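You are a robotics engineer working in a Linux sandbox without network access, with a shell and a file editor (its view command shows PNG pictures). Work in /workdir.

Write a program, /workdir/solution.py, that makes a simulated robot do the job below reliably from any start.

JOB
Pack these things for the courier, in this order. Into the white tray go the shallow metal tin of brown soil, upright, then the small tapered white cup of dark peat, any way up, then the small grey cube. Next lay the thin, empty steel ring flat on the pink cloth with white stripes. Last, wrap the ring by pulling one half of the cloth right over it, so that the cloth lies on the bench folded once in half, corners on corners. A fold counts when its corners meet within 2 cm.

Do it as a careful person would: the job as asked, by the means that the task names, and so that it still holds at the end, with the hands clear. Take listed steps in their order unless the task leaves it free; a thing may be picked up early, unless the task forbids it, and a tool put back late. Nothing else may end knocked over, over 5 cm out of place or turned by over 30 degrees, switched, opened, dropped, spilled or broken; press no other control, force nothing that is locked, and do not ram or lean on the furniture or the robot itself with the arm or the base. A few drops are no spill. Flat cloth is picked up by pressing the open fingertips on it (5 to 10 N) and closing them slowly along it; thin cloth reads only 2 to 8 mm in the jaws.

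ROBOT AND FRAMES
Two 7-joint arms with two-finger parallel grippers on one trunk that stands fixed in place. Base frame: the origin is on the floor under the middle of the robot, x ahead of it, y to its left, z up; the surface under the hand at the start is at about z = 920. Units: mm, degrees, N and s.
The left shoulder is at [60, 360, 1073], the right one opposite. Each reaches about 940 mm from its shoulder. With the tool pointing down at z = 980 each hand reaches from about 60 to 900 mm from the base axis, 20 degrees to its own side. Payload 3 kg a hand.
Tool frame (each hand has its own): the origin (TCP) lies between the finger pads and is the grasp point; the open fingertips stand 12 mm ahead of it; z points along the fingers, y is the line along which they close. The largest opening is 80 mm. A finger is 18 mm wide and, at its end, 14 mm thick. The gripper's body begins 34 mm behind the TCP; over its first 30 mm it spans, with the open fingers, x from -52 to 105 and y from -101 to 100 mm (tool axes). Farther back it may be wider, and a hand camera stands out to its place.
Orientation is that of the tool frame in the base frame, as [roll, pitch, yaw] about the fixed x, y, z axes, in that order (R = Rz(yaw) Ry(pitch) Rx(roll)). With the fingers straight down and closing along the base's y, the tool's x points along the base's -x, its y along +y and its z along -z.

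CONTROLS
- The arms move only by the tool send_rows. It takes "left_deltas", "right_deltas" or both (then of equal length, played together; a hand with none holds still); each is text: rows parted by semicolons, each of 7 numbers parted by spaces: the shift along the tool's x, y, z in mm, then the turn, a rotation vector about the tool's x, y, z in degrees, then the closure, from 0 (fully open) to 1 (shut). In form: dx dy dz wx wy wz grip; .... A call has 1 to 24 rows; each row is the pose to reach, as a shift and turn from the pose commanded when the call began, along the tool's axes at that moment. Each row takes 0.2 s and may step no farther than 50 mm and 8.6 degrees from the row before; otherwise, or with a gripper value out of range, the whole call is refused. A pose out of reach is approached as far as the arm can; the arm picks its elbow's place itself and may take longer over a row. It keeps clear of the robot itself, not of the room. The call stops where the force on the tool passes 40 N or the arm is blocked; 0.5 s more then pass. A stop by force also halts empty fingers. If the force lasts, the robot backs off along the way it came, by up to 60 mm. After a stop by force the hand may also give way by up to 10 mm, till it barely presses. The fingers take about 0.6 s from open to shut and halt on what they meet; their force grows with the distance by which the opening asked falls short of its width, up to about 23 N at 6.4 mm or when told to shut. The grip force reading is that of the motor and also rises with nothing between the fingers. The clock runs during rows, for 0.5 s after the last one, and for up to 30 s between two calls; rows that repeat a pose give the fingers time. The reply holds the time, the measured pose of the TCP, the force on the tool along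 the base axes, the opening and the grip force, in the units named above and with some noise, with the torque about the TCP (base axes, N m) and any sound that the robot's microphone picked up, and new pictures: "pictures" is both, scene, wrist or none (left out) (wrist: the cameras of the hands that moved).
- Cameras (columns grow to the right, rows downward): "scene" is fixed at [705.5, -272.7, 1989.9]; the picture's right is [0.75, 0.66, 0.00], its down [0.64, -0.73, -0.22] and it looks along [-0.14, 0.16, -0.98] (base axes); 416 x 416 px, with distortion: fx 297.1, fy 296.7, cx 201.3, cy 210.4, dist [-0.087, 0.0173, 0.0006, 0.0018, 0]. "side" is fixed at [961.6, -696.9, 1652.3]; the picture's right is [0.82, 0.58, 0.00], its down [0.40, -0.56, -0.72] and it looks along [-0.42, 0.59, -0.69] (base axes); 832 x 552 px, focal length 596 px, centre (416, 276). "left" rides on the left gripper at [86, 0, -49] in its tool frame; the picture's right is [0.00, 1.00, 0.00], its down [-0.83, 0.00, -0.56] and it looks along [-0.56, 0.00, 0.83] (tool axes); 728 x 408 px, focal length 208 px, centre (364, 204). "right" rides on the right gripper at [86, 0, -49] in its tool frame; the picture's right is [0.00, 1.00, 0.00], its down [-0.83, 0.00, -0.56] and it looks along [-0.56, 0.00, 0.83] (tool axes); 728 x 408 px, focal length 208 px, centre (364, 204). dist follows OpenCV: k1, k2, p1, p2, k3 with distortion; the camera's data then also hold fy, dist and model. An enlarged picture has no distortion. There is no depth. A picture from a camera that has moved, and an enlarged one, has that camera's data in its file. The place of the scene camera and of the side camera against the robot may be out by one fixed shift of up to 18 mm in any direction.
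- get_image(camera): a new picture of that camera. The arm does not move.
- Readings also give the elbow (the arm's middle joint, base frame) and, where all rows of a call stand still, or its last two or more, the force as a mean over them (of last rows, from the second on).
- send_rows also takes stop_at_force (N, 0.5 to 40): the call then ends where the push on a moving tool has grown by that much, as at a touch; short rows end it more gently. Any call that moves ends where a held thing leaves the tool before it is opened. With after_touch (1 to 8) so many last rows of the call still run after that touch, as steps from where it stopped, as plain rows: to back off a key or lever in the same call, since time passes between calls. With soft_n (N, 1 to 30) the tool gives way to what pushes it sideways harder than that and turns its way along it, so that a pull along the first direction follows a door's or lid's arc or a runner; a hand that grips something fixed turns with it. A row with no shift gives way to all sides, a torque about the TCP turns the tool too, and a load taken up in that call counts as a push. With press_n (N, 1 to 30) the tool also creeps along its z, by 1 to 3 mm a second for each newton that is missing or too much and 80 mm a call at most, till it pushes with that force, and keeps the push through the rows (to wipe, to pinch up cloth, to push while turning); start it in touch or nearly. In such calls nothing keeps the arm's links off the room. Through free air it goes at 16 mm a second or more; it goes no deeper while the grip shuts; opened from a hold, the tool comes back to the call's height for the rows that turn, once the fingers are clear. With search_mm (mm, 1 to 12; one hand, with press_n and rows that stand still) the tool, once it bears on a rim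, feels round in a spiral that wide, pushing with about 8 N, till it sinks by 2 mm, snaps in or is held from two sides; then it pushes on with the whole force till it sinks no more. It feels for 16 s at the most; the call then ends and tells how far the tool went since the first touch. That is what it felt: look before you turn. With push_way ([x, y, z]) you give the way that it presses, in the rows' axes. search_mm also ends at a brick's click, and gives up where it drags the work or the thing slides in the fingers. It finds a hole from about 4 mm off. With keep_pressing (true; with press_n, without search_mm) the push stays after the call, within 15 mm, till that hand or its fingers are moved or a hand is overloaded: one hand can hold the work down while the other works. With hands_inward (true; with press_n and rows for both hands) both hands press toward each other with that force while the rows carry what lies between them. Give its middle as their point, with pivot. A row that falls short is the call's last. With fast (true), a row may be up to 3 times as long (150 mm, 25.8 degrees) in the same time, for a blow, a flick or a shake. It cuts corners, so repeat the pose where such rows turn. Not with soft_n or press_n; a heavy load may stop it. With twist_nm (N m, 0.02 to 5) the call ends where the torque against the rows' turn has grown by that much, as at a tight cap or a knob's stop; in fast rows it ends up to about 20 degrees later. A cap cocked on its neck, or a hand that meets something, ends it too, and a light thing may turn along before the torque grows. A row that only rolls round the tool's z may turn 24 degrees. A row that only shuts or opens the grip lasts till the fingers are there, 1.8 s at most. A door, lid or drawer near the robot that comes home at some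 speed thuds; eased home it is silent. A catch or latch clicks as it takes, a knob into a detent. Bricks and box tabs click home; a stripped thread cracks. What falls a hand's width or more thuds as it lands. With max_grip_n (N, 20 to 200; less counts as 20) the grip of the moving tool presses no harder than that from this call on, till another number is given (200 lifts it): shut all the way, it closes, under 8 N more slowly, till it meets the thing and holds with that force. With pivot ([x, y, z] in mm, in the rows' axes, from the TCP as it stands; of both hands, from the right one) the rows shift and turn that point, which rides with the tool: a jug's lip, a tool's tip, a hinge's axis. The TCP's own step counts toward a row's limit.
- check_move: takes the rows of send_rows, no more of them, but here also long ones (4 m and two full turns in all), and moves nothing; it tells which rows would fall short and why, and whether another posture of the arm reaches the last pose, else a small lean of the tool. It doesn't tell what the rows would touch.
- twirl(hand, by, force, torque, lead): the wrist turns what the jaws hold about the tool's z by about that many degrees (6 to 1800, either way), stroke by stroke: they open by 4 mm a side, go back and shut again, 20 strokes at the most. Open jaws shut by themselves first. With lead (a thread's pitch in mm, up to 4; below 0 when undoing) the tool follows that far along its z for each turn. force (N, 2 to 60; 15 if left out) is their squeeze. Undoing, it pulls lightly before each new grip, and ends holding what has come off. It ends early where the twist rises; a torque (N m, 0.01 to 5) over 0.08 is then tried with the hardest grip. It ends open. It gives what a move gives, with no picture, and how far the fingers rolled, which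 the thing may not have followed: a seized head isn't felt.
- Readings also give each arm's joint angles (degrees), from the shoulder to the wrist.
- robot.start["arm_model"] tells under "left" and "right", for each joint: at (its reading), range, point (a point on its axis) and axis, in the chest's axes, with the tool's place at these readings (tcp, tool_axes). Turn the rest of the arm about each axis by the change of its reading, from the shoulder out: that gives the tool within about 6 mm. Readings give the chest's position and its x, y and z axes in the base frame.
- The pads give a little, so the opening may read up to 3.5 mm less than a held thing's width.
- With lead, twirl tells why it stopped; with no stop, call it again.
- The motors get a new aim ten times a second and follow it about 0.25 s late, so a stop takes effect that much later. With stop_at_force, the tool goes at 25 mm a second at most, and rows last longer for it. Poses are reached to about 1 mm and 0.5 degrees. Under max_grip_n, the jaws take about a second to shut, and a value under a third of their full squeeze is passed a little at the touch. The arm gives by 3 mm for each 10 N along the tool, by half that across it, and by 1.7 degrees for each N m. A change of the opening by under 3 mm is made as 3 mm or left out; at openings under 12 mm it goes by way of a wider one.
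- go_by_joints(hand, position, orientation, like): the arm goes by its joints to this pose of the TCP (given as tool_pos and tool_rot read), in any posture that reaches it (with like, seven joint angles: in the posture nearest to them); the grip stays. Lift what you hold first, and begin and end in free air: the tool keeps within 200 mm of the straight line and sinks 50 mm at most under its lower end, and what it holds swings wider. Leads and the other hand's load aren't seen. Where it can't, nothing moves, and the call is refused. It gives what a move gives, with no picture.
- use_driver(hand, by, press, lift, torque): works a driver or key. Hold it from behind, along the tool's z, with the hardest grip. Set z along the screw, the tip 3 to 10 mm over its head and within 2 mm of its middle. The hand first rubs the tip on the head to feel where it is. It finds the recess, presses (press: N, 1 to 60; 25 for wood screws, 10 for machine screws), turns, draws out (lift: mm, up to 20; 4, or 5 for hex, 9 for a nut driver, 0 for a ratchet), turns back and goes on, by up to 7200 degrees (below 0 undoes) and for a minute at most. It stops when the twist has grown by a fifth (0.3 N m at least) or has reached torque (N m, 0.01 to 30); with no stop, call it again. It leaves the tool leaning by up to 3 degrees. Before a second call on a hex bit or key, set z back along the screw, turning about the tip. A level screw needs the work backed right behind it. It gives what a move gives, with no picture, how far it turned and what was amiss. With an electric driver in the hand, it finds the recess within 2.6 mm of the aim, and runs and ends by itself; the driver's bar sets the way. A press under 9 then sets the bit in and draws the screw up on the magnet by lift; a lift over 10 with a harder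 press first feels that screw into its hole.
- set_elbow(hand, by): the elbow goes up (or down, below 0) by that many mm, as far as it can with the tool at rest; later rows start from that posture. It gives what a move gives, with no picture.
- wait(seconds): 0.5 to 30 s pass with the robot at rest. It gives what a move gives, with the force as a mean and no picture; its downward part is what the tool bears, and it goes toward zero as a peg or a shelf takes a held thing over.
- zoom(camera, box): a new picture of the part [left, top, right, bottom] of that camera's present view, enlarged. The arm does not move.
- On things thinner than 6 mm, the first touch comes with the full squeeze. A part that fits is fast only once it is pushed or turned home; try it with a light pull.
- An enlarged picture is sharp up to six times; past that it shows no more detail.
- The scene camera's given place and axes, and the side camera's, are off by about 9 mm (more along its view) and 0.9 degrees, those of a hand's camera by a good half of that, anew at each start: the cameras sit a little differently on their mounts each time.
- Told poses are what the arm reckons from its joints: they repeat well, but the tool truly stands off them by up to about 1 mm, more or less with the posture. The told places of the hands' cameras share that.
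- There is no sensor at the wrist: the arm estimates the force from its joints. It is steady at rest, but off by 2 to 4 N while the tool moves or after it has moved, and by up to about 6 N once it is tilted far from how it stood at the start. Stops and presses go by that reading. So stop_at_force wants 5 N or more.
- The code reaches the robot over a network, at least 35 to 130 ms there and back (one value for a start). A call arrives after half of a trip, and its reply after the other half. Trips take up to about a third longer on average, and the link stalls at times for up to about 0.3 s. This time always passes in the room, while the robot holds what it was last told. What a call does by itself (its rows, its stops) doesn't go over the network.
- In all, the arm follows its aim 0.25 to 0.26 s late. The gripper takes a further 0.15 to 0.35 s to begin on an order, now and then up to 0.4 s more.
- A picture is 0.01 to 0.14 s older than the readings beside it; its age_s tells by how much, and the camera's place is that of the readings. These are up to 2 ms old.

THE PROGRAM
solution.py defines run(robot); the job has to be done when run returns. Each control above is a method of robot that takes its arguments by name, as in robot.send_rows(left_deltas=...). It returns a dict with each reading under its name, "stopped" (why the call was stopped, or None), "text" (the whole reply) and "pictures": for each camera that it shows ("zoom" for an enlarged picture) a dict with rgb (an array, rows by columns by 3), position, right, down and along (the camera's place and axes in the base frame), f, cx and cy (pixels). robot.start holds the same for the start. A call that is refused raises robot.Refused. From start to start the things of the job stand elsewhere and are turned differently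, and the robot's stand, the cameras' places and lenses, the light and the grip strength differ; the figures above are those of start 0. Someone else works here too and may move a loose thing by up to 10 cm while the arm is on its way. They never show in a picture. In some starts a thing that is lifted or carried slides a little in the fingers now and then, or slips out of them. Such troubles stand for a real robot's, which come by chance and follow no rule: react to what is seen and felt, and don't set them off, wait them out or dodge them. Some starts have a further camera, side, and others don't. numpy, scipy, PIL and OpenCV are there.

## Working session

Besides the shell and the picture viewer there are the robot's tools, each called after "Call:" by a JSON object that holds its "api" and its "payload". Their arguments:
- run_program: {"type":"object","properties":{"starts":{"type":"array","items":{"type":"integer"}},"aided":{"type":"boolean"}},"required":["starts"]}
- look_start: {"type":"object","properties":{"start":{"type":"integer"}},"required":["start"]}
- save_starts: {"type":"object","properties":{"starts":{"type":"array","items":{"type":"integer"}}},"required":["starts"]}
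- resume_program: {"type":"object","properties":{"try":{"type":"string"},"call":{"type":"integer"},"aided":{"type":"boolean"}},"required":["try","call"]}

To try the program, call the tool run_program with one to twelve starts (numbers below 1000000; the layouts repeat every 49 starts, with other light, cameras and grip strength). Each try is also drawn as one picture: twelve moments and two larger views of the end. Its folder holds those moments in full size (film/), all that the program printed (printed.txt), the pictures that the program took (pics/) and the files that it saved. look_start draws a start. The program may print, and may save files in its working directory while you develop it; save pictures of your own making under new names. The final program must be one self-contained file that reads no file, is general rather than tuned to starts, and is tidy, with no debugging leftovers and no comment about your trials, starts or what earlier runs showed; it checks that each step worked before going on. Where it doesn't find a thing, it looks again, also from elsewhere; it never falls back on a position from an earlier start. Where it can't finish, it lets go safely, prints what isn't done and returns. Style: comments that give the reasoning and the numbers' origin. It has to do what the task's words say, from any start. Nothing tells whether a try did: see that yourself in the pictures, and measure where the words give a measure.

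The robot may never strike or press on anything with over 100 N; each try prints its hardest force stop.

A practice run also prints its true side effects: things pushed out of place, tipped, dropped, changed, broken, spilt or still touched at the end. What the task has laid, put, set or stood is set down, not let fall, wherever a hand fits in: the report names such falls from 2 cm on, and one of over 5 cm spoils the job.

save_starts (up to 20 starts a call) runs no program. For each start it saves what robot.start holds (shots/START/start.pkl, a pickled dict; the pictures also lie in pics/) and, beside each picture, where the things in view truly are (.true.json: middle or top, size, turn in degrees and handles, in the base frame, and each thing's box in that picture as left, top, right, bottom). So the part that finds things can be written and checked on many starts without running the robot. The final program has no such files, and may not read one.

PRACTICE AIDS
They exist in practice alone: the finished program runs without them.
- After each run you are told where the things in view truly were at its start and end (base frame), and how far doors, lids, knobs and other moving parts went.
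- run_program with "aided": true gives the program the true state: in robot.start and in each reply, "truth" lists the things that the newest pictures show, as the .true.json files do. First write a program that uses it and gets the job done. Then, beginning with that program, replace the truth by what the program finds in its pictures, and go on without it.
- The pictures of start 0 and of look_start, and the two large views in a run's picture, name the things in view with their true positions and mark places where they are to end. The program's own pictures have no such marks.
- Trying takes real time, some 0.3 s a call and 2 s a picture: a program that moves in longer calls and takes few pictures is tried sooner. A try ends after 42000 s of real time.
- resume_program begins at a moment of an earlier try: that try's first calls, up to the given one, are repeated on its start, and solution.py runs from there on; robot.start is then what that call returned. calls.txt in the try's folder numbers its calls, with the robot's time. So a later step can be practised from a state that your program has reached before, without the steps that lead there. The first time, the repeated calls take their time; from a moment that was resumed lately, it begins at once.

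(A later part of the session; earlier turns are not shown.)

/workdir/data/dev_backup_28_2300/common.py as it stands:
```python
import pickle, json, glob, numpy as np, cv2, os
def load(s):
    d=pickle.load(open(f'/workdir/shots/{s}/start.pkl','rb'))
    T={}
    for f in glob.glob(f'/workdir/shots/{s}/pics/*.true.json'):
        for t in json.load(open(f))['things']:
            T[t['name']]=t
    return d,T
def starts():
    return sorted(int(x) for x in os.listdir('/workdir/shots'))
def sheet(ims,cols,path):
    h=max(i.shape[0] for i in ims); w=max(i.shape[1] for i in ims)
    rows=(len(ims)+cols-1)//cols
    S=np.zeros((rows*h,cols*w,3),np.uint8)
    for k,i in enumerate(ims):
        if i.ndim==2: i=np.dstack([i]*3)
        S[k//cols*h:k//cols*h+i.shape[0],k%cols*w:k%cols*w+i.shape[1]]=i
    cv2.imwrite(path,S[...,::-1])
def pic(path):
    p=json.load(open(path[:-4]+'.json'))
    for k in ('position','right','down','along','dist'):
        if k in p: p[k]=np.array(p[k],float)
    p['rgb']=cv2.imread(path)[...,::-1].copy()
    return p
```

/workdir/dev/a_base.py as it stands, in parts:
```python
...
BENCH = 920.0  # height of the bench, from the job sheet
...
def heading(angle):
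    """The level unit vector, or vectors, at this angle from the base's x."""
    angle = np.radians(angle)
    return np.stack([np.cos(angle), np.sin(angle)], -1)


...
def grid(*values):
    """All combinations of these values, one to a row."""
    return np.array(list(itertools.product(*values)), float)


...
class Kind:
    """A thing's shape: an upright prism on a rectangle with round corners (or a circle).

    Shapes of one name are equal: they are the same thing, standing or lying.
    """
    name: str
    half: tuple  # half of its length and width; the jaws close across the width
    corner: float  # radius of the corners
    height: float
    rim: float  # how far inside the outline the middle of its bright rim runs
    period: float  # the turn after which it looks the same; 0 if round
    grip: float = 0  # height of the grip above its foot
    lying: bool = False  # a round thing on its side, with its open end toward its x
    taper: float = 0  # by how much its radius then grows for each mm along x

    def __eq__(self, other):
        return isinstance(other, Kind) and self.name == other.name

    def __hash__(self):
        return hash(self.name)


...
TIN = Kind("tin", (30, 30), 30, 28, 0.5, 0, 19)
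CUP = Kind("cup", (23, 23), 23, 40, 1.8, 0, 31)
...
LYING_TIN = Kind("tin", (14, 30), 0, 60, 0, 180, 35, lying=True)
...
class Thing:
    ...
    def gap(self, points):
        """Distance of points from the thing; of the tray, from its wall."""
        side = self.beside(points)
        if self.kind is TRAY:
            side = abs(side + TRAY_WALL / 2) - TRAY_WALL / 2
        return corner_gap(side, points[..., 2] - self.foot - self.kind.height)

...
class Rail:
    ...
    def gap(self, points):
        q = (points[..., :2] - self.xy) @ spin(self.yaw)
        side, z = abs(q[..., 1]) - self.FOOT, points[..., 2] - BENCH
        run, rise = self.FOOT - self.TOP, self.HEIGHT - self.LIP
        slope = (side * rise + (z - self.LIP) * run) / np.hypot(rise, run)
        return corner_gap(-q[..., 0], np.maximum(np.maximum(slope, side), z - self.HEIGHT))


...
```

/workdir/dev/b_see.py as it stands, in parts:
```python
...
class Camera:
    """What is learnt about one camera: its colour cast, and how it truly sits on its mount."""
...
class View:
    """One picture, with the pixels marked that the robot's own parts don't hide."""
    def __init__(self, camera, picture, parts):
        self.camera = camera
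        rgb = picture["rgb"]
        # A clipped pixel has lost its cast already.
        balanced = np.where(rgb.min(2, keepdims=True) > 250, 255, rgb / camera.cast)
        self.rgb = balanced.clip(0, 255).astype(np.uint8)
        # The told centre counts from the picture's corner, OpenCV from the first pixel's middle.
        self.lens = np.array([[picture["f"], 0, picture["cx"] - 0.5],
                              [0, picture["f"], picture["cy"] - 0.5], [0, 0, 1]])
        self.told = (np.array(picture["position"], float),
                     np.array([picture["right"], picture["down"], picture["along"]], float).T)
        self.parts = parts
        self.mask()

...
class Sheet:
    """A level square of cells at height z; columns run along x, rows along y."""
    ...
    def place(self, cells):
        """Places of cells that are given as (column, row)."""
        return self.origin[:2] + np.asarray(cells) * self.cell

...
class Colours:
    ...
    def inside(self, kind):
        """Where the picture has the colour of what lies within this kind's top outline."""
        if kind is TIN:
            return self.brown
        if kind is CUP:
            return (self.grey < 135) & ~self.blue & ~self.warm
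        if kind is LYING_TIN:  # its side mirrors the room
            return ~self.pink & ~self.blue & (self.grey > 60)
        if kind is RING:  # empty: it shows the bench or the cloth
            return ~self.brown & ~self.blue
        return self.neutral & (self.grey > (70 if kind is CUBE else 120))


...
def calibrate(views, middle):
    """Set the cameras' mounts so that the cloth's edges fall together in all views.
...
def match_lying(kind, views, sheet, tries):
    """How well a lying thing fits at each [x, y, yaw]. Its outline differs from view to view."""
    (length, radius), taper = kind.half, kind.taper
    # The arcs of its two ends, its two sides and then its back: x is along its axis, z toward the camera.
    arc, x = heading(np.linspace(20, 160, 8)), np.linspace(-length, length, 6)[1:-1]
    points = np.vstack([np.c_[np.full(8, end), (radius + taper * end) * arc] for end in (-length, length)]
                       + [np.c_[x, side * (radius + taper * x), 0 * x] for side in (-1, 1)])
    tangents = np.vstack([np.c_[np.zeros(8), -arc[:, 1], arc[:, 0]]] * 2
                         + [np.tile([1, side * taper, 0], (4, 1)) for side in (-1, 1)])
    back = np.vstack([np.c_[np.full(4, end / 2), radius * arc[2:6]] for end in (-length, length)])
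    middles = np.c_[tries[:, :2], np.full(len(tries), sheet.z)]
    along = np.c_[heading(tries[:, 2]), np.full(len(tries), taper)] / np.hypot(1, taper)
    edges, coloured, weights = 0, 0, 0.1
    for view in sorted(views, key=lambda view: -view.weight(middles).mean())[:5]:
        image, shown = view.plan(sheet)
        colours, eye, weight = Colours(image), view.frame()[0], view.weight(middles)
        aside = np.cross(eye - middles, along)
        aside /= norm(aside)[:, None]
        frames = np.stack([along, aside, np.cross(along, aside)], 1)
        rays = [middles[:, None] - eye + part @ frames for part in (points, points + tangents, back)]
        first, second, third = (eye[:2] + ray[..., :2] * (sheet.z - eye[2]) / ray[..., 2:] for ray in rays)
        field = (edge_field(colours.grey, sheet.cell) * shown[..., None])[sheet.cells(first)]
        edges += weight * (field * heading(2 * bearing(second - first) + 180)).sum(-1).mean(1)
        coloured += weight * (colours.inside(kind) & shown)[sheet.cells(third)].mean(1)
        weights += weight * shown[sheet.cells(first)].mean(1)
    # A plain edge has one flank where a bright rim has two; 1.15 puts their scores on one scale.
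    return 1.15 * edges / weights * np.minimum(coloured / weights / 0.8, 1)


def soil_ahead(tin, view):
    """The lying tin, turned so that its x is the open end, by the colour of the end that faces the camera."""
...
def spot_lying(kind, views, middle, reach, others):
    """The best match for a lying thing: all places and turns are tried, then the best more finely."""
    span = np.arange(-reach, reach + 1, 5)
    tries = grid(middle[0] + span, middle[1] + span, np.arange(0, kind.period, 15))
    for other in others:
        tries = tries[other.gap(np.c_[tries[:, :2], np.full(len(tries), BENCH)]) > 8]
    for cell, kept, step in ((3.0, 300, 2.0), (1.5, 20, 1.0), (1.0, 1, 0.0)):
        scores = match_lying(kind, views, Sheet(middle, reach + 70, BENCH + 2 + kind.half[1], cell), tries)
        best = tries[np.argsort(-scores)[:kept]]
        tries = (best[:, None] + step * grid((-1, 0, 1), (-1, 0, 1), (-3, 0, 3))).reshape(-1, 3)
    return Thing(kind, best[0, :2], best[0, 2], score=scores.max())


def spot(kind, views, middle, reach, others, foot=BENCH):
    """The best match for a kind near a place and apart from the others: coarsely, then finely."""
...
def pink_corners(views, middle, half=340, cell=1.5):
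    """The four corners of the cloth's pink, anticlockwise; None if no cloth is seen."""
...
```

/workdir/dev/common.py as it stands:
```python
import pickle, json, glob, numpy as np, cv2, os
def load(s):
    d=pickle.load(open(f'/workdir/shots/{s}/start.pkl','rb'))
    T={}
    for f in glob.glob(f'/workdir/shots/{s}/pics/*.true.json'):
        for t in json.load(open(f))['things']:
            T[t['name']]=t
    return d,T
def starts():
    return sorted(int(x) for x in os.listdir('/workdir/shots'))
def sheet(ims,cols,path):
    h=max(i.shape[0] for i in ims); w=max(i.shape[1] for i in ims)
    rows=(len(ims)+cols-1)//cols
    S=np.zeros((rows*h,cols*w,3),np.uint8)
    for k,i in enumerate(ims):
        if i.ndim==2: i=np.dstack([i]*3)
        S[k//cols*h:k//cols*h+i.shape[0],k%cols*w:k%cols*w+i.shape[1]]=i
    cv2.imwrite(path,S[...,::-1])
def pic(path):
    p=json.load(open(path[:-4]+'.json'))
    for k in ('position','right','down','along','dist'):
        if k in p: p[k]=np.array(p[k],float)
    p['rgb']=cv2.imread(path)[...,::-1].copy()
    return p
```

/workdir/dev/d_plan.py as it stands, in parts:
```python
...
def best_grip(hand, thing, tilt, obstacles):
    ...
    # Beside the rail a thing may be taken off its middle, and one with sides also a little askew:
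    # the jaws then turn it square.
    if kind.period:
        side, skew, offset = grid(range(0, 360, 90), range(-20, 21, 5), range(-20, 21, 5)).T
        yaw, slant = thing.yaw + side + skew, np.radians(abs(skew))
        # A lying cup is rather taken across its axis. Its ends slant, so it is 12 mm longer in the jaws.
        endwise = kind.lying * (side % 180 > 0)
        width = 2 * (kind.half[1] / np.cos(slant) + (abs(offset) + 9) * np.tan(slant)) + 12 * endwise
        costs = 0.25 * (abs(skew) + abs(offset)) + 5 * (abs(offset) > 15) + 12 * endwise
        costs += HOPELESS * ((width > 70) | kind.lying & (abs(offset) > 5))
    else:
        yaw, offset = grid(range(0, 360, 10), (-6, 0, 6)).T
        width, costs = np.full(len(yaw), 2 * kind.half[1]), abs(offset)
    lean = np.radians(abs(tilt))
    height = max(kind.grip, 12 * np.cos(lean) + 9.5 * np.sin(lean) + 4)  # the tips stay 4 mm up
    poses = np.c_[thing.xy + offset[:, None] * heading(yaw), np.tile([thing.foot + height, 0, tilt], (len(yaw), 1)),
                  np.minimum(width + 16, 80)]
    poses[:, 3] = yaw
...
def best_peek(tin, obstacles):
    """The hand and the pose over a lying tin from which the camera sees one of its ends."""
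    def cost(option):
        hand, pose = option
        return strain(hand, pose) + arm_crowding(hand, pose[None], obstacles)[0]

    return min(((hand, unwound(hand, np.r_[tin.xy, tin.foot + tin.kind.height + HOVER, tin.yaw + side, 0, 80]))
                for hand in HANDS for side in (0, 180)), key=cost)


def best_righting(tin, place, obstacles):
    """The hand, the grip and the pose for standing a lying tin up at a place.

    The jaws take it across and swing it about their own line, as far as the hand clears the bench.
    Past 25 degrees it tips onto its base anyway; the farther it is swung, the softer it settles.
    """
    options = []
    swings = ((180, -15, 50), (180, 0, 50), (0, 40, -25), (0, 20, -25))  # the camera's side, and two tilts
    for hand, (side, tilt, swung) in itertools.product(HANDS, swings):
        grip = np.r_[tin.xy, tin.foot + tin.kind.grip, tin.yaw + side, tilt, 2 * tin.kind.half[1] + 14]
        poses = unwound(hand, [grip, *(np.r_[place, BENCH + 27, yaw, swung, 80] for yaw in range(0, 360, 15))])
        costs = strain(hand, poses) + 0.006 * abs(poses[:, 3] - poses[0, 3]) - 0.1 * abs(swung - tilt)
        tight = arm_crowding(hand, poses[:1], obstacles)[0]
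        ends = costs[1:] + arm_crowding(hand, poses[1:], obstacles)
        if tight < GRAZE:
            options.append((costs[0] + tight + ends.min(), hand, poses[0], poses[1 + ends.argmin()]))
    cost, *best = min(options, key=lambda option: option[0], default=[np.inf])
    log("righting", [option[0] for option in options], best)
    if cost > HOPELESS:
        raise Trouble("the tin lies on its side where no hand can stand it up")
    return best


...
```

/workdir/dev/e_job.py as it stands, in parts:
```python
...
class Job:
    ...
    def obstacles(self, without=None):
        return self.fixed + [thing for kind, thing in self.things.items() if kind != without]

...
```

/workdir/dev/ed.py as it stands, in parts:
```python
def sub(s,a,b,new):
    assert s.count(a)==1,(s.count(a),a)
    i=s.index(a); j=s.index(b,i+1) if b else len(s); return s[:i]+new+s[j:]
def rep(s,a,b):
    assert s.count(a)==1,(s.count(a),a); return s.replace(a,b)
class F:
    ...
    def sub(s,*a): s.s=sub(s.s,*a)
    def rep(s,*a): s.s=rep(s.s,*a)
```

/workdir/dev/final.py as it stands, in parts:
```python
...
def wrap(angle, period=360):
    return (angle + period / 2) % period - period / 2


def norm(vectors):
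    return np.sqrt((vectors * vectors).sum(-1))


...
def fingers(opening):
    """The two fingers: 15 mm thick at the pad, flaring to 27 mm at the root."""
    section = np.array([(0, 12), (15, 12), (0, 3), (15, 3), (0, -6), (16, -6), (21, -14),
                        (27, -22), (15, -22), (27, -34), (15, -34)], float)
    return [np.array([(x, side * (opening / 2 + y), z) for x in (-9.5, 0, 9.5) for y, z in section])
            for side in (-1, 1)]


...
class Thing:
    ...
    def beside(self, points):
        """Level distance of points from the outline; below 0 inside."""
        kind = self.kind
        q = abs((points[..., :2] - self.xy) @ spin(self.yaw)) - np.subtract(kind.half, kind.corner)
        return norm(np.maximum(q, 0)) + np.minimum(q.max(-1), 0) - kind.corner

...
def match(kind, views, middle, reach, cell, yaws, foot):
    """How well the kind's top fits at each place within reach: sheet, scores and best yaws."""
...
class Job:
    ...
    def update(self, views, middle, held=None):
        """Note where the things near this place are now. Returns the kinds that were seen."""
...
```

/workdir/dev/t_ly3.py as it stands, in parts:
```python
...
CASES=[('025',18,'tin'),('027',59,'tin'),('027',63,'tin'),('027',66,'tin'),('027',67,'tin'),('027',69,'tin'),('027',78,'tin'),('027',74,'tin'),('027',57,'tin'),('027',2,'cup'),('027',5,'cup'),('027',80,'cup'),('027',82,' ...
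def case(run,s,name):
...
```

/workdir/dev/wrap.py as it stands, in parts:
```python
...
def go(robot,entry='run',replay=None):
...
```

```bash
cd /workdir/dev; python rep.py 036 | cut -c1-150; cd ../runs/036_start671; grep -n -B22 -A8 'Trying again' log.txt | cut -c1-220; grep -i -E 'rail' log.txt | head -3
```

```text
== 658 (layout 21) done 7 calls 102 ['wall 832.75 cpu 33.08']
    insets {'left': (15.155481768512074), 'right': (16.090611294744207)}
      over 0.22 outline [ -0.4 -19.8]
      over 0.67 outline [-3.6  2. ]
    checks failed 0
    TRUE MISS [(([ 0., 10., -3.]), (10.4)), (([ 3., -1., -9.]), (9.5))]
== 665 (layout 28) done 7 calls 102 ['wall 754.60 cpu 32.19']
    insets {'left': (18.58821499828507), 'right': (19.225332150157858)}
      over 3.94 outline [ 2.9 -3.4]
      over -7.79 outline [0.  0.2]
    checks failed 0
    TRUE MISS [(([ 5., -5.,  4.]), (8.1)), (([-2., 11.,  3.]), (11.6))]
== 671 (layout 34) done 3 calls 95 ['wall 499.26 cpu 41.60']
    Trying again: a move was cut short (stopped in row 6 (left hand): the held thing left the tool; the commanded pose is now the measured one).
    Traceback (most recent call last):
    Traceback (most recent call last):
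    Not done: the cube into the tray; the ring onto the cloth; the fold over the ring; the last look at the tray. Reason: the cube is not to be seen.
    checks failed 8
    TRUE MISS [(([  2., 302.,   0.]), (302.0)), (([  -2., -303.,    0.]), (303.0))]
83-approach cube left [327.1 505.4 955.  -10.7 -20.   70.4] [548.2 203.5 959.  -70.7 -20.   60. ]
84-    #44 check every row is in reach
85-    #45 t75.0 rows 20 l [ 326.5  504.1 1016.9] F[-1.  1. -1.] w69.9 g0 
86-    #46 check left hand would fall short: row 2, 3 (row 2: the arm would meet the robot's body; short by 26.0 mm and 0.0 degrees; another posture of the arm reaches the last pose)
87-    #47 check left hand would fall short: row 2, 3 (row 2: the arm would meet the robot's body; short by 26.0 mm and 0.0 degrees; another posture of the arm reaches the last pose)
88-    #48 check left hand would fall short: row 2, 3 (row 2: the arm would meet the robot's body; short by 26.0 mm and 0.0 degrees; another posture of the arm reaches the last pose)
89-    #49 check left hand would fall short: row 2, 3 (row 2: the arm would meet the robot's body; short by 26.0 mm and 0.0 degrees; another posture of the arm reaches the last pose)
90-approach cube left [322.  504.6 955.   -5.7 -15.   66. ] [549.9 209.1 959.  -80.7 -15.   60. ]
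91-    #50 check left hand would fall short: row 2, 3 (row 2: the arm would meet the robot's body; short by 13.0 mm and 1.0 degrees; another posture of the arm reaches the last pose)
92-    #51 check left hand would fall short: row 2, 3 (row 2: the arm would meet the robot's body; short by 13.0 mm and 1.0 degrees; another posture of the arm reaches the last pose)
93-    #52 check left hand would fall short: row 2, 3 (row 2: the arm would meet the robot's body; short by 13.0 mm and 1.0 degrees; another posture of the arm reaches the last pose)
94-    #53 check left hand would fall short: row 2, 3 (row 2: the arm would meet the robot's body; short by 13.0 mm and 1.0 degrees; another posture of the arm reaches the last pose)
95-approach cube left [322.  504.6 955.   -5.7 -10.   66. ] [549.9 209.1 959.  -80.7 -10.   60. ]
96-    #54 check every row is in reach
97-    #55 t81.5 rows 4 l [ 321.9  504.8 1015.6] F[ 0.  1. -0.] w66.1 g0 
98-    #56 check every row is in reach
99-  update cube [343.2 502.8] 84.27 0.69 [1.3 0.2]
100-    #59 t85.9 rows 14 l [323.5 504.8 954.6] F[-2.  1.  0.] w66.1 g0 
101-    #60 t87.4 rows 1 l [323.4 504.8 954.7] F[-1.  1.  0.] w50.2 g26 
102-width 50.20
103-    #61 t89.3 rows 6 l [ 323.1  505.2 1000.3] F[-0. -0. -2.] w39.9 g0 stopped in row 6 (left hand): the held thing left the tool; the comman
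104-      TRUTH test mortar cube [192. 530. 527.] yaw 12.0 tilt 138
105:Trying again: a move was cut short (stopped in row 6 (left hand): the held thing left the tool; the commanded pose is now the measured one).
106-    #62 t90.1 rows 1 l [ 323.1  505.1 1000.2] F[-1. -0. -2.] w0.0 g19  heard: thud
107-      TRUTH test mortar cube [339. 242.  33.] yaw -6.0 tilt 169
108-    #63 t91.2 rows 3 l [ 323.   505.1 1025.2] F[-1.  0. -3.] w0.0 g20 
109-      TRUTH test mortar cube [349. 217.  25.] yaw 55.0 tilt 180
110-    #64 t92.4 rows 1 l [ 322.9  505.1 1025.2] F[-1. -0. -2.] w66.1 g0 
111-    #65 t93.2 rows 1 l [ 322.9  505.  1025.1] F[-1.  0. -2.] w66.1 g0 
112-    #66 check every row is in reach
113-    #67 t95.8 rows 10 l [ 349.9  519.5 1150.4] F[ 0.  1. -3.] w80.2 g0 
Rail(xy=array([369.9, 453.8]), yaw=np.float64(0.1581868003720749))
```

View /workdir/runs/036_start671/film.png

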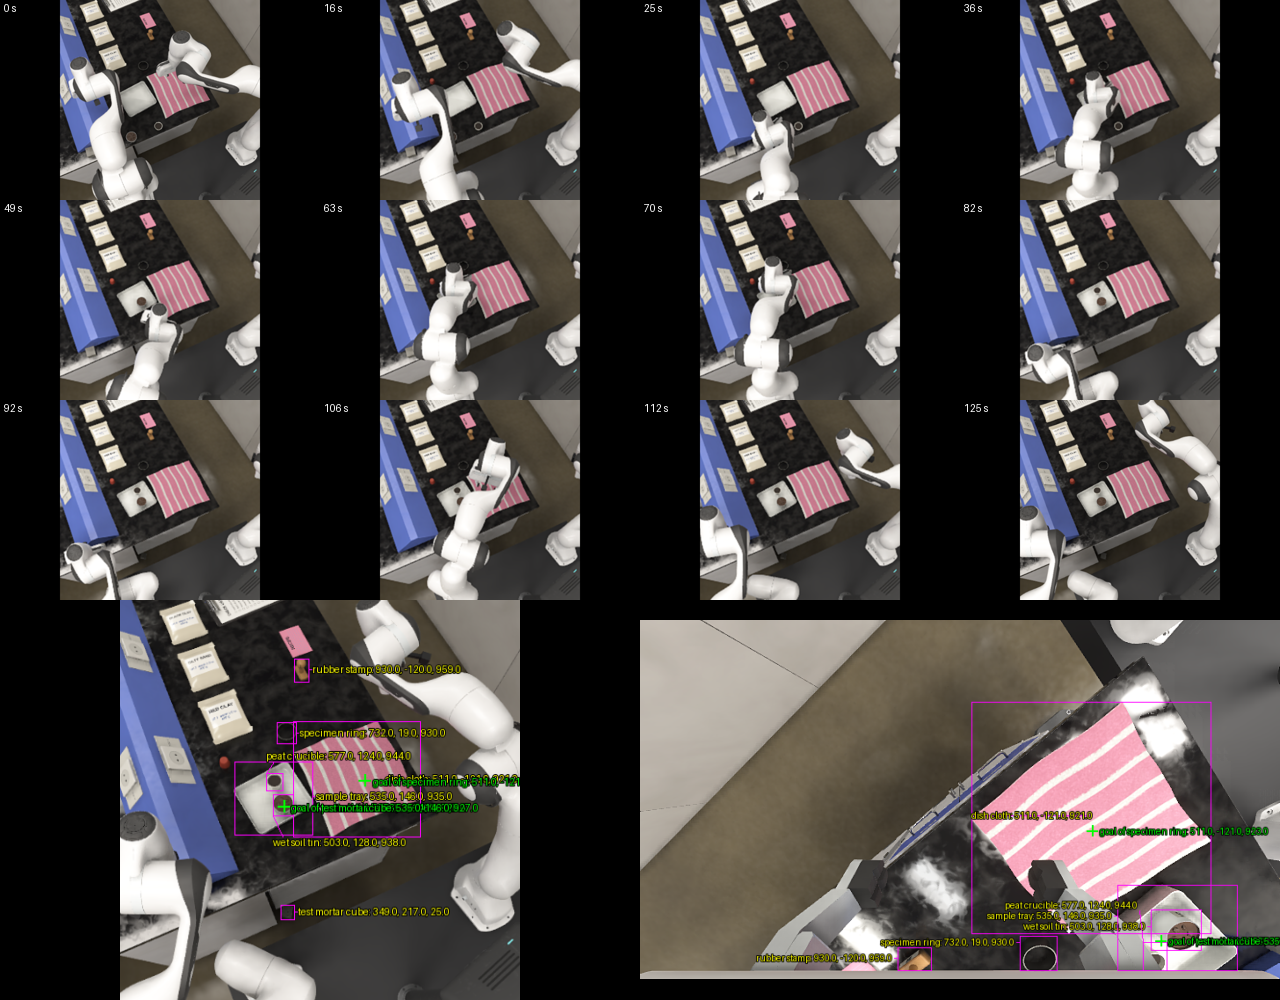

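```bash
cd /workdir/dev; cat t_plan.py; cd ../runs; python3 - <<'E'
import glob,re,numpy as np
best={}
for f in sorted(glob.glob('0[23]*/log.txt')):
    L=open(f).read().split('\n'); s=int(f.split('start')[1].split('/')[0]); T={}
    if any('FAULT' in l for l in L[:5]): continue
    seen=set()
    for i,l in enumerate(L):
        m=re.match(r'\s+TRUTH (wet soil tin|peat crucible|test mortar cube|specimen ring) \[(.*?)\]',l)
        if m: T[m[1].split()[-1].replace('crucible','cup')]=np.array(m[2].split(),float)
        m=re.match(r'approach (\w+) (\w+) \[(.*?)\]',l)
        if m: last=(m[1],m[2],np.array(m[3].split(),float),T.get(m[1]))
        if l.startswith('width ') and last[0] not in seen and last[3] is not None:
            seen.add(last[0]); off=np.linalg.norm(last[2][:2]-last[3][:2])
            if off>7.5 or last[2][4]<0: best.setdefault((s%49,last[0]),[]).append((int(off),int(last[2][4])))
for k in sorted(best): print(k,best[k])
E
```

```text
import sys,time
from common import *
exec(''.join(open(f).read() for f in('a_base.py','b_see.py','c_arm.py','d_plan.py')))
NAMES={TIN:'wet soil tin',CUP:'peat crucible',CUBE:'test mortar cube',RING:'specimen ring',TRAY:'sample tray'}
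np.set_printoptions(precision=0,suppress=True,linewidth=200)
def world(s):
    T=load(s)[1]; b=T['island right side']; E=spin(b['yaw']+90)
    rail=Rail(np.array(b['top'][:2])+E@[-233,504],b['yaw']+90)
    return {k:Thing(k,np.array(T[n]['centre'][:2]),T[n].get('yaw',0)) for k,n in NAMES.items()},[rail,Column('left'),Column('right')],np.array(T['dish cloth']['own_corners'])[:,:2]
def gap(pose,obs,load=None):
    P=hand_points(pose[...,5].max()); P=P if load is None else np.vstack([P,load])
    return min(o.gap(carried(P,pose)).min() for o in obs)
if __name__=='__main__':
  for s in [int(a) for a in sys.argv[1:]] or starts():
    th,fixed,K=world(s); plan=seats(th[TRAY],K.mean(0),[]); line='%2d'%s
    K=K[np.argsort(bearing(K-K.mean(0)))]
    for k in (TIN,CUP,CUBE,RING):
        obs=fixed+[t for q,t in th.items() if q is not k]
        if k is RING:
            F=[(sum(f.ends(h,obs)[0] for h in HANDS)+0.1*f.way[0],f) for f in folds(K)]
            c,f=min(F,key=lambda x:x[0]); places=np.r_[f.ring_place(),921][None]
            line+=' FOLD %s way %.0f %s'%(np.array([x[0] for x in F]),bearing(f.way),np.array([p[4] for h in HANDS for p in f.ends(h,obs)[1:]]))
        else:
            plan.pop(k); places=tray_places(th[TRAY],k)
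        h,g,d=best_transfer(th[k],places,obs,list(plan.values()),())
        L=load_points(th[k],g)
        line+=' |%s t%.0f o%.0f s%.0f g%.0f/%.0f'%(h[0],g[4],norm(g[:2]-th[k].xy),norm(wrist(h,g)-SHOULDER[h]),min(99,gap(g,obs)),min(99,gap(d,obs,L)))
        th[k]=holding(th[k],g,d)
    print(line)
(0, 'cube') [(2, -15), (2, -15), (3, -15)]
(0, 'tin') [(3, -30), (1, -30), (3, -30)]
(4, 'tin') [(2, -30), (1, -30), (4, -30), (2, -30)]
(11, 'cube') [(1, -20)]
(11, 'tin') [(3, -20), (5, -20), (6, -20), (1, -20)]
(12, 'cube') [(6, -20), (3, -10), (3, -10)]
(16, 'cube') [(15, -20), (16, -20)]
(21, 'cube') [(13, 0), (15, 0)]
(21, 'tin') [(4, -15), (7, -15)]
(27, 'cube') [(14, -10)]
(28, 'cube') [(14, -10)]
(29, 'cube') [(14, 0)]
(34, 'cube') [(19, -10)]
```

```bash
cd /workdir/dev; mkdir -p ../data/bak036; cp ?_*.py final.py ../data/bak036/ 2>/dev/null; cat ed.py; grep -n 'LYING_TIN\|\.lying\|taper' a_base.py b_see.py d_plan.py e_job.py; sed -n '/def stand_tin_up/,/def carry(/p' e_job.py; python - <<'E'
from common import *
T=load(34)[1]; print(T['island right side'])
E
python t_plan.py 16 21 27 28 29 34
```

```text
def sub(s,a,b,new):
    assert s.count(a)==1,(s.count(a),a)
    i=s.index(a); j=s.index(b,i+1) if b else len(s); return s[:i]+new+s[j:]
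def rep(s,a,b):
    assert s.count(a)==1,(s.count(a),a); return s.replace(a,b)
class F:
    def __init__(s,n): s.n='/workdir/dev/'+n; s.s=open(s.n).read()
    def __enter__(s): return s
    def __exit__(s,t,*a):
        if t is None: open(s.n,'w').write(s.s)
    def sub(s,*a): s.s=sub(s.s,*a)
    def rep(s,*a): s.s=rep(s.s,*a)
a_base.py:146:    taper: float = 0  # by how much its radius then grows for each mm along x
a_base.py:163:LYING_TIN = Kind("tin", (14, 30), 0, 60, 0, 180, 35, lying=True)
a_base.py:164:LYING_CUP = Kind("cup", (20, 19.3), 0, 44, 0, 360, 18, lying=True, taper=0.185)
a_base.py:166:SHAPES = {TIN: [TIN, LYING_TIN], CUP: [CUP, LYING_CUP, UPTURNED_CUP]}
b_see.py:141:        if kind is LYING_TIN:  # its side mirrors the room
b_see.py:284:    (length, radius), taper = kind.half, kind.taper
b_see.py:287:    points = np.vstack([np.c_[np.full(8, end), (radius + taper * end) * arc] for end in (-length, length)]
b_see.py:288:                       + [np.c_[x, side * (radius + taper * x), 0 * x] for side in (-1, 1)])
b_see.py:290:                         + [np.tile([1, side * taper, 0], (4, 1)) for side in (-1, 1)])
b_see.py:293:    along = np.c_[heading(tries[:, 2]), np.full(len(tries), taper)] / np.hypot(1, taper)
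b_see.py:337:    if kind.lying:
d_plan.py:47:        endwise = kind.lying * (side % 180 > 0)
d_plan.py:50:        costs += HOPELESS * ((width > 70) | kind.lying & (abs(offset) > 5))
d_plan.py:67:        tight += HOPELESS * kind.lying * (tight > GRAZE)
e_job.py:82:                needed, share = (SURE, 0.5) if old.kind.lying else (FOUND, 0.85)
e_job.py:146:            log("  search", kind.name, thing.kind.lying, thing.kind.rim, thing.xy, thing.yaw, thing.score)
e_job.py:170:        return thing.kind is not LYING_TIN and self.things[TRAY].beside(thing.points()).max() < 0
e_job.py:205:            self.take(hand, LYING_TIN, grip)
e_job.py:206:        self.unload(hand, LYING_TIN, end)
e_job.py:219:            if planned.kind is LYING_TIN:
e_job.py:238:            if norm(shift[:2]) < 8 and abs(shift[3]) < 8 + 10 * thing.kind.lying:
    def stand_tin_up(self):
        """Stand it on the cloth, the one place that is sure to have room for a leaning hand."""
        tin = self.things[TIN]
        hand, pose = best_peek(tin, self.obstacles(TIN))
        self.go({hand: pose})
        views = self.look(tin.xy, hand)
        if TIN not in self.update(views, tin.xy) or norm(self.things[TIN].xy - tin.xy) > 15:
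            return self.search(TIN)
        hand, grip, end = best_righting(soil_ahead(self.things[TIN], views[0]), self.cloth.middle, self.obstacles(TIN))
        self.go({hand: at_height(grip, pose[2])})
        with suppress(Trouble):  # the search tells whether it worked
            self.take(hand, LYING_TIN, grip)
        self.unload(hand, LYING_TIN, end)
        self.search(TIN)

    def approach(self, kind, failed):
        """Bring a hand over the thing and see that it is still there. Returns the hand and its grip.

        Grips that the arm can't make are added to the failed ones.
        """
        for _ in range(10):
            planned = self.things[kind]
            if kind is RING and min(norm(planned.xy - SHOULDER[hand][:2]) for hand in HANDS) > GRIP_REACH:
                self.draw_ring_nearer()
                continue
            if planned.kind is LYING_TIN:
                self.stand_tin_up()
                continue
            places, reserved = self.places(kind)
            barred = [(hand, grip[4]) for hand, grip in failed if planned.beside(grip) < 0]
            hand, grip, end = best_transfer(planned, places, self.obstacles(kind), reserved, barred)
            log("approach", kind.name, hand, grip, end)
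            try:
                self.go({hand: at_height(grip, planned.foot + kind.height + HOVER)})
                self.carry_route(hand, kind, load_points(planned, grip), at_height(grip, grip[2] + CARRY), end, [grip])
            except Trouble:
                failed.append((hand, grip))
                continue
            if kind not in self.update(self.look(planned.xy, hand), planned.xy):
                self.search(kind)
                continue
            thing = self.things[kind]
            shift = np.r_[thing.xy - planned.xy, 0, wrap(thing.yaw - planned.yaw, kind.period or 360), 0, 0]
            # The plan leaves room for small shifts. A lying cup's yaw is known only to 10 degrees.
            if norm(shift[:2]) < 8 and abs(shift[3]) < 8 + 10 * thing.kind.lying:
                return hand, grip + shift
        raise Trouble(f"could not get over the {kind.name}")

    def take(self, hand, kind, grip):
        rig = self.rig
        if rig.lower(hand, grip) > 3:
            raise Trouble(f"the hand met something on its way down to the {kind.name}")
        width = rig.jaws(hand, 0, max_grip_n=20 if kind is RING else 200)  # the thin ring gives
        log("width", width)
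        # The pads give by up to 3.5 mm, and the cup is gripped under its rim or, lying, by its ends.
        if not -8 < width - 2 * kind.half[1] < (14 if kind is LYING_CUP else 4):
            raise Trouble(f"the jaws read {width:.0f} mm, which is not the {kind.name}")
        rig.load[hand] = load_points(self.things[kind], grip)
        self.carry(hand, kind, [opened(at_height(grip, grip[2] + CARRY), 0)], GENTLE)

    def carry(self, hand, kind, path, pace):
{'name': 'island right side', 'top': [600.0, -50.0, 920.0], 'size': [400.0, 440.0], 'yaw': -90.0}
16 |l t0 o0 s579 g17/13 |l t0 o0 s491 g50/15 |l t-20 o15 s524 g9/8 FOLD [ 0. 83.  4.  2.] way 134 [0. 0. 0. 0.] |r t0 o0 s548 g37/99
21 |r t30 o0 s544 g8/12 |l t0 o0 s363 g36/15 |l t0 o15 s224 g8/12 FOLD [4. 1.] way 179 [0. 0. 0. 0.] |r t20 o0 s679 g99/83
27 |l t0 o0 s386 g33/14 |r t0 o0 s384 g64/15 |l t-10 o15 s199 g8/12 FOLD [4. 1.] way 179 [0. 0. 0. 0.] |r t0 o0 s673 g26/84
28 |l t0 o0 s364 g39/14 |l t0 o0 s349 g99/16 |l t-10 o15 s225 g12/12 FOLD [1. 1.] way -1 [0. 0. 0. 0.] |r t10 o0 s684 g99/69
29 |l t0 o0 s265 g31/13 |l t0 o0 s472 g34/17 |l t0 o15 s223 g10/7 FOLD [5. 1.] way 179 [0. 0. 0. 0.] |r t10 o0 s685 g99/99
34 |l t10 o0 s242 g37/14 |l t0 o0 s294 g55/15 |l t-20 o15 s177 g7/12 FOLD [0. 1.] way -1 [0. 0. 0. 0.] |l t0 o0 s669 g36/78
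```

```bash
cd /workdir/dev; cat t_ly3.py | head -40; cat > /tmp/e1.py <<'E'
from ed import F
with F('a_base.py') as f:
    f.rep('''    lying: bool = False  # a round thing on its side, with its open end toward its x
    taper: float = 0  # by how much its radius then grows for each mm along x
''','''    slopes: tuple = ()  # of a round thing on its side: the angles at which its axis may rise toward its open end, x
    taper: float = 0  # by how much its radius then grows for each mm along x

    @property
    def lying(self):
        return bool(self.slopes)
''')
    f.sub('LYING_TIN = ','PEG = ','''LYING_TIN = Kind("tin", (14, 30), 0, 60, 0, 180, 35, slopes=(0,))
# With its base on the tray's rim it rests at 25 to 60 degrees: outside these it tips over or off the rim.
LEANING_TIN = replace(LYING_TIN, period=360, slopes=(28, 42, 56))
UPTURNED_TIN = replace(TIN)
LYING_CUP = Kind("cup", (20, 19.3), 0, 44, 0, 360, 18, slopes=(10.5,), taper=0.185)
UPTURNED_CUP = replace(CUP, rim=7.4, grip=25)
SHAPES = {TIN: [TIN, LYING_TIN, LEANING_TIN, UPTURNED_TIN], CUP: [CUP, LYING_CUP, UPTURNED_CUP]}
''')
with F('b_see.py') as f:
    f.rep('''        if kind is TIN:
            return self.brown
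''','''        if kind is TIN or kind is LEANING_TIN:
            return self.brown
''')
    f.rep('''        if kind is LYING_TIN:  # its side mirrors the room
            return ~self.pink & ~self.blue & (self.grey > 60)
''','''        if kind == TIN:  # its metal mirrors the room
            return ~self.pink & ~self.blue & ~self.brown & (self.grey > 60)
''')
    f.rep('at each [x, y, yaw]. Its','at each [x, y, yaw, slope]. Its')
    f.rep('''    middles = np.c_[tries[:, :2], np.full(len(tries), sheet.z)]
    along = np.c_[heading(tries[:, 2]), np.full(len(tries), taper)] / np.hypot(1, taper)
''','''    if kind is LEANING_TIN:  # its soil shows from above, and tells more
        back = np.c_[np.full(8, length), radius / 2 * heading(np.arange(0, 360, 45))]
    middles = np.c_[tries[:, :2], np.full(len(tries), sheet.z)]
    level, up = heading(tries[:, 3]).T
    along = np.c_[level[:, None] * heading(tries[:, 2]), up]
''')
    f.sub('    tries = grid(middle[0] + span','    return Thing(kind, best[0, :2]','''    tries = grid(middle[0] + span, middle[1] + span, np.arange(0, kind.period, 15), kind.slopes)
    for other in others:
        tries = tries[other.gap(np.c_[tries[:, :2], np.full(len(tries), BENCH)]) > 8]
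    for cell, kept, step in ((3.0, 100, 2.0), (1.5, 20, 1.0), (1.0, 1, 0.0)):
        scores = match_lying(kind, views, Sheet(middle, reach + 70, BENCH + 2 + kind.half[1], cell), tries)
        best = tries[np.argsort(-scores)[:kept]]
        tries = (best[:, None] + step * grid((-1, 0, 1), (-1, 0, 1), (-3, 0, 3), (-2, 0, 2))).reshape(-1, 4)
''')
E
PYTHONPATH=. python /tmp/e1.py; sed -n '/^def spot_lying/,/^def spot(/p' b_see.py
```

```text
from replay import *
import sys,time,functools
NAME={'tin':'wet soil tin','cup':'peat crucible'}
CASES=[('025',18,'tin'),('027',59,'tin'),('027',63,'tin'),('027',66,'tin'),('027',67,'tin'),('027',69,'tin'),('027',78,'tin'),('027',74,'tin'),('027',57,'tin'),('027',2,'cup'),('027',5,'cup'),('027',80,'cup'),('027',82,'cup')]
def case(run,s,name):
    C,V=views_of(f'/workdir/data/runs/{run}_{s}.pkl')
    # the first search: the first look from z=1150 on
    looks=[]
    for n,c in enumerate(C):
        if c[0]=='send_rows': z=max(c[2]['left_tool_pos'][2]*(abs(c[2]['left_tool_pos'][2]-1150)<6),c[2]['right_tool_pos'][2]*(abs(c[2]['right_tool_pos'][2]-1150)<6))
        if c[0]=='get_image' and n>12:
            if z: looks.append(n)
            elif looks: break
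    T={}
    for n in range(looks[-1]+2):
        for t in C[n][2].get('truth',[]): T[t['name']]=t
    others=[Thing(k,np.array(T[n]['centre'][:2]),T[n]['yaw']) for k,n in((TIN,'wet soil tin'),(CUP,'peat crucible'),(CUBE,'test mortar cube'),(RING,'specimen ring'),(TRAY,'sample tray')) if k.name!=name]
    drop=[c[2] for c in C[:looks[0]] if c[0]=='send_rows'][-2]
    return [V[i] for n in looks for i in (n,n+1)],T[NAME[name]],others,np.array(drop['left_tool_pos'][:2])
if __name__=='__main__':
    cols=[]
    for c in CASES:
        V,T,O,p=case(*c); print(c,len(V)//2,T['centre'],T['yaw'],T['tilt'],p)
        sh=Sheet(T['centre'],55,T['centre'][2],0.65); H=[v for v in V if v.told[0][2]<1500]; H=(H[:2]+sorted(H[2:],key=lambda v:-v.weight(np.array(T['centre'])))[:1]+H)[:3]
        cols.append(np.vstack([up(np.where(m[...,None],im,im//3)) for im,m in (v.plan(sh) for v in H)]))
    sheet(cols,7,'/workdir/view/a.png')
def spot_lying(kind, views, middle, reach, others):
    """The best match for a lying thing: all places and turns are tried, then the best more finely."""
    span = np.arange(-reach, reach + 1, 5)
    tries = grid(middle[0] + span, middle[1] + span, np.arange(0, kind.period, 15), kind.slopes)
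    for other in others:
        tries = tries[other.gap(np.c_[tries[:, :2], np.full(len(tries), BENCH)]) > 8]
    for cell, kept, step in ((3.0, 100, 2.0), (1.5, 20, 1.0), (1.0, 1, 0.0)):
        scores = match_lying(kind, views, Sheet(middle, reach + 70, BENCH + 2 + kind.half[1], cell), tries)
        best = tries[np.argsort(-scores)[:kept]]
        tries = (best[:, None] + step * grid((-1, 0, 1), (-1, 0, 1), (-3, 0, 3), (-2, 0, 2))).reshape(-1, 4)
    return Thing(kind, best[0, :2], best[0, 2], score=scores.max())


def spot(kind, views, middle, reach, others, foot=BENCH):
```

```bash
cd /workdir/dev; cat > /tmp/e2.py <<'E'
from ed import F
with F('b_see.py') as f:
    f.rep('''np.full(len(tries), BENCH)]) > 8]
''','''np.full(len(tries), BENCH)]) > 8]
        if kind is LEANING_TIN and other.kind is TRAY:  # the rim then lies 15 to 28 mm behind its middle
            tries = tries[abs(other.beside(tries[:, :2] - 21 * heading(tries[:, 2]))) < 8]
    if not len(tries):
        return Thing(kind, middle)
''')
    f.rep('    return Thing(kind, best[0, :2], best[0, 2], score','    log("    slope", best[0, 3])\n    return Thing(kind, best[0, :2], best[0, 2], score')
E
PYTHONPATH=. python /tmp/e2.py; cat > t_lean.py <<'E'
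from t_ly3 import *
import json,glob
def files(d,first):
    """views from a picture folder, without masks"""
    def pic(f):
        p=json.load(open(f[:-3]+'json')); p['rgb']=cv2.imread(f)[...,::-1].copy(); return p
    cams={n:Camera(pic(f'{d}/000_{m}.png')['rgb'],*a) for n,m,a in(('left','left',(4,.5)),('right','right',(4,.5)),('zoom','scene',(20,1)))}
    V={}
    for f in sorted(glob.glob(d+'/*.png')):
        n,c=f.split('/')[-1][:-4].split('_')
        if c in cams:
            p=pic(f); parts=[]
            if c!='zoom':
                A=np.array([p['right'],p['down'],p['along']]).T@np.array([[0,1,0],[-.83,0,-.56],[-.56,0,.83]]); o=p['position']-A@[86,0,-49]
                parts=[q@A.T+o for q in fingers(80)+BODY]
            V[int(n),c]=View(cams[c],p,parts)
    S=[v for k,v in V.items() if k[0]<=10]; print('cal',calibrate(S,pink_corners(S,AREA_MIDDLE,AREA_HALF,3).mean(0)))
    return [v for k,v in V.items() if k[0]>=first]
def report(tag,V,T,O,p):
    for n in (2,4):
        out=[]
        for k in SHAPES[TIN]:
            t=time.process_time(); a=spot(k,V[:n],p,190,O); out.append('%.2f d%d y%d %.0fs'%(a.score,norm(a.xy-T['centre'][:2]),a.yaw,time.process_time()-t))
        print(tag,n,'z',T['centre'][2],'tilt',T.get('tilt'),' | '.join(out),flush=True)
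if __name__=='__main__':
    V=files('/workdir/data/p658',30)
    O=[Thing(TRAY,np.array([539,69.]),75),Thing(CUP,np.array([370,46.])),Thing(CUBE,np.array([367,371.]),-29),Thing(RING,np.array([844,-150.]))]
    report(658,V,{'centre':[444,115,951]},O,np.array([500,90.]))
    for c in [c for c in CASES if c[2]=='tin']+[('029',s,'tin') for s in (59,63,66,67,69)]+[('034',574,'tin')]:
        V,T,O,p=case(*c); report(c[:2],V,T,O,np.array(T['centre'][:2])+[30,-20])
E
python t_lean.py
```

```text
cal True
658 2 z 951 tilt None 0.37 d2 y0 0s | 0.29 d65 y0 1s | 0.67 d2 y165 1s | 0.21 d101 y0 0s
658 4 z 951 tilt None 0.35 d4 y0 0s | 0.26 d136 y159 1s | 0.61 d1 y165 1s | 0.25 d130 y0 0s
('025', 18) 2 z 950.0 tilt 90 0.00 d211 y0 0s | 0.68 d1 y0 1s | -0.00 d93 y186 1s | 0.29 d116 y0 0s
('025', 18) 4 z 950.0 tilt 90 0.00 d191 y0 0s | 0.72 d1 y0 1s | -0.00 d93 y186 1s | 0.26 d133 y0 0s
('027', 59) 2 z 954.0 tilt 90 0.05 d2 y0 0s | 0.43 d3 y135 1s | 0.06 d18 y12 1s | 0.33 d108 y0 0s
('027', 59) 4 z 954.0 tilt 90 0.05 d2 y0 0s | 0.48 d1 y135 1s | 0.07 d17 y18 1s | 0.24 d24 y0 0s
('027', 63) 2 z 935.0 tilt 0 0.00 d36 y0 0s | 0.35 d125 y96 1s | 0.00 d170 y246 1s | 0.28 d171 y0 0s
('027', 63) 4 z 935.0 tilt 0 0.00 d178 y0 0s | 0.41 d125 y96 1s | 0.00 d170 y246 1s | 0.21 d165 y0 0s
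('027', 66) 2 z 950.0 tilt 90 0.00 d223 y0 0s | 0.68 d3 y99 1s | 0.00 d133 y171 1s | 0.34 d12 y0 0s
('027', 66) 4 z 950.0 tilt 90 0.00 d224 y0 0s | 0.68 d3 y99 1s | 0.00 d126 y183 1s | 0.31 d12 y0 0s
('027', 67) 2 z 950.0 tilt 90 0.00 d217 y0 0s | 0.61 d1 y162 1s | 0.01 d205 y6 1s | 0.22 d186 y0 0s
('027', 67) 4 z 950.0 tilt 90 0.00 d215 y0 0s | 0.57 d1 y162 1s | 0.01 d204 y-3 1s | 0.23 d148 y0 0s
('027', 69) 2 z 954.0 tilt 90 0.00 d7 y0 0s | 0.52 d2 y174 1s | 0.00 d133 y186 1s | 0.29 d109 y0 0s
('027', 69) 4 z 954.0 tilt 90 0.01 d202 y0 0s | 0.50 d2 y-3 2s | -0.00 d133 y186 1s | 0.24 d99 y0 0s
('027', 78) 2 z 935.0 tilt 0 0.00 d36 y0 0s | 0.32 d187 y96 1s | 0.00 d36 y0 1s | 0.10 d162 y0 0s
('027', 78) 4 z 935.0 tilt 0 0.00 d36 y0 0s | 0.22 d164 y84 2s | 0.00 d36 y0 1s | 0.18 d206 y0 0s
('027', 74) 2 z 979.0 tilt 0 0.00 d190 y0 0s | 0.40 d130 y93 1s | 0.03 d219 y45 1s | 0.74 d72 y0 0s
('027', 74) 4 z 979.0 tilt 0 0.00 d190 y0 0s | 0.35 d71 y63 2s | 0.02 d219 y45 1s | 0.76 d72 y0 0s
('027', 57) 2 z 952.0 tilt 33 0.35 d2 y0 0s | 0.42 d88 y-3 1s | 0.54 d0 y0 1s | 0.27 d119 y0 0s
('027', 57) 4 z 952.0 tilt 33 0.33 d2 y0 0s | 0.35 d229 y69 2s | 0.60 d1 y0 1s | 0.22 d90 y0 0s
('029', 59) 2 z 952.0 tilt 33 0.54 d1 y0 0s | 0.39 d99 y87 1s | 0.68 d1 y294 1s | 0.31 d90 y0 0s
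('029', 59) 4 z 952.0 tilt 33 0.53 d1 y0 0s | 0.34 d98 y90 2s | 0.68 d2 y288 1s | 0.25 d138 y0 0s
('029', 63) 2 z 952.0 tilt 50 0.33 d10 y0 0s | 0.39 d218 y78 1s | 0.64 d1 y174 1s | 0.33 d219 y0 0s
('029', 63) 4 z 952.0 tilt 50 0.29 d3 y0 0s | 0.32 d60 y3 2s | 0.69 d1 y174 1s | 0.26 d72 y0 0s
('029', 66) 2 z 949.0 tilt 90 0.00 d36 y0 0s | 0.59 d2 y36 1s | 0.00 d224 y186 1s | 0.33 d62 y0 0s
('029', 66) 4 z 949.0 tilt 90 0.00 d36 y0 0s | 0.59 d2 y36 1s | 0.00 d224 y186 1s | 0.33 d62 y0 0s
('029', 67) 2 z 935.0 tilt 177 0.00 d250 y0 0s | 0.29 d213 y87 1s | 0.00 d93 y186 1s | 0.72 d5 y0 0s
('029', 67) 4 z 935.0 tilt 177 0.00 d119 y0 0s | 0.28 d5 y81 2s | 0.00 d93 y186 1s | 0.75 d5 y0 0s
('029', 69) 2 z 954.0 tilt 90 0.00 d11 y0 0s | 0.53 d2 y174 1s | 0.01 d160 y6 1s | 0.29 d108 y0 0s
('029', 69) 4 z 954.0 tilt 90 0.01 d206 y0 0s | 0.53 d1 y-3 2s | 0.00 d155 y339 1s | 0.25 d98 y0 0s
('034', 574) 2 z 938.0 tilt 0 0.60 d3 y0 0s | 0.33 d98 y-3 1s | 0.38 d18 y276 1s | 0.27 d94 y0 0s
('034', 574) 4 z 938.0 tilt 0 0.60 d3 y0 0s | 0.33 d98 y-3 1s | 0.38 d18 y276 1s | 0.27 d94 y0 0s
```

```bash
cd /workdir/dev; cat > /tmp/e3.py <<'E'
from ed import F
with F('a_base.py') as f:
    f.rep('''    taper: float = 0  # by how much its radius then grows for each mm along x
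''','''    taper: float = 0  # by how much its radius then grows for each mm along x
    upset: bool = False  # it has to be stood up before it is packed
''')
    f.rep('35, slopes=(0,))','35, slopes=(0,), upset=True)')
    f.rep('UPTURNED_TIN = replace(TIN)','UPTURNED_TIN = replace(TIN, upset=True)')
with F('b_see.py') as f:
    f.rep("        if kind == TIN:  # its metal mirrors the room","        if kind.upset:  # the tin's metal mirrors the room")
with F('e_job.py') as f:
    f.rep('return thing.kind is not LYING_TIN and','return not thing.kind.upset and')
    f.rep('if planned.kind is LYING_TIN:','if planned.kind.upset:')
    f.rep('''        hand, grip, end = best_righting(soil_ahead(self.things[TIN], views[0]), self.cloth.middle, self.obstacles(TIN))
''','''        tin = soil_ahead(self.things[TIN], views[0]) if tin.kind is LYING_TIN else self.things[TIN]
        hand, grip, end = best_righting(tin, self.cloth.middle, self.obstacles(TIN))
        log("righting", tin.kind, hand, grip, end)
''')
with F('d_plan.py') as f:
    f.rep('for standing a lying tin up at a place.','for standing a fallen tin up at a place.')
    f.rep('''the softer it settles.
''','''the softer it settles.
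    From upside down it takes two goes, and the first has to pass 65 degrees to lay it on its side.
''')
    f.rep('''# the camera's side, and two tilts
''','''# the camera's side, and two tilts
    if tin.kind is UPTURNED_TIN:
        swings = [(side, *tilts) for side in range(0, 360, 20) for tilts in ((-25, 50), (50, -25))]
''')
    f.rep('the tin lies on its side where no hand','the tin has fallen where no hand')
    f.rep('''the pose over a lying tin from which''','''the pose over a fallen tin from which''')
    f.rep('''        costs = 0.25 * (abs(skew) + abs(offset)) + 5 * (abs(offset) > 15) + 12 * endwise
''','''        costs = 0.25 * abs(skew) + 0.05 * offset ** 2 + 12 * endwise  # held off its middle, it may swing out
''')
E
PYTHONPATH=. python /tmp/e3.py;  python t_plan.py 16 21 27 28 29 34 0 11 12 | sed 's/FOLD.*//'
```

```text
16 |l t0 o0 s579 g17/13 |l t0 o0 s491 g50/15 |l t-20 o10 s508 g8/12 
21 |r t30 o0 s544 g8/12 |l t0 o0 s363 g36/15 |l t-10 o5 s200 g6/12 
27 |l t0 o0 s386 g33/14 |r t0 o0 s384 g64/15 |l t-15 o10 s186 g8/12 
28 |l t0 o0 s364 g39/14 |l t0 o0 s349 g99/16 |l t-20 o5 s200 g12/10 
29 |l t0 o0 s265 g31/13 |l t0 o0 s472 g34/17 |l t-10 o5 s198 g9/7 
34 |l t10 o0 s242 g37/14 |l t0 o0 s294 g55/15 |l t-20 o15 s177 g7/12 
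 0 |l t-30 o6 s540 g11/12 |l t0 o0 s410 g99/15 |l t-15 o5 s522 g19/12 
11 |l t-30 o0 s566 g12/12 |l t20 o0 s585 g53/17 |l t30 o0 s481 g18/9 
12 |l t0 o0 s465 g37/13 |l t0 o0 s426 g99/15 |l t-10 o0 s493 g16/10 
```

```bash
cd /workdir/dev; python wrap.py; python - <<'E'
import json
F=json.load(open('faults.json'))
F.update({"54":["drop","tin",3],"55":["drop","tin",7],"56":["drop","tin",-3],"60":["drop","tin",12],"68":["drop","tin",17],"71":["drop","tin",-8]})
json.dump(F,open('faults.json','w'))
E
cat > ../solution.py <<'E'
import sys; sys.path.insert(0,'/workdir/dev'); import wrap, x_fault
def run(robot): wrap.go(robot, x_fault.entry)
E
cp ../solution.py ../data/fault_solution.py
```

```text
frozen
```

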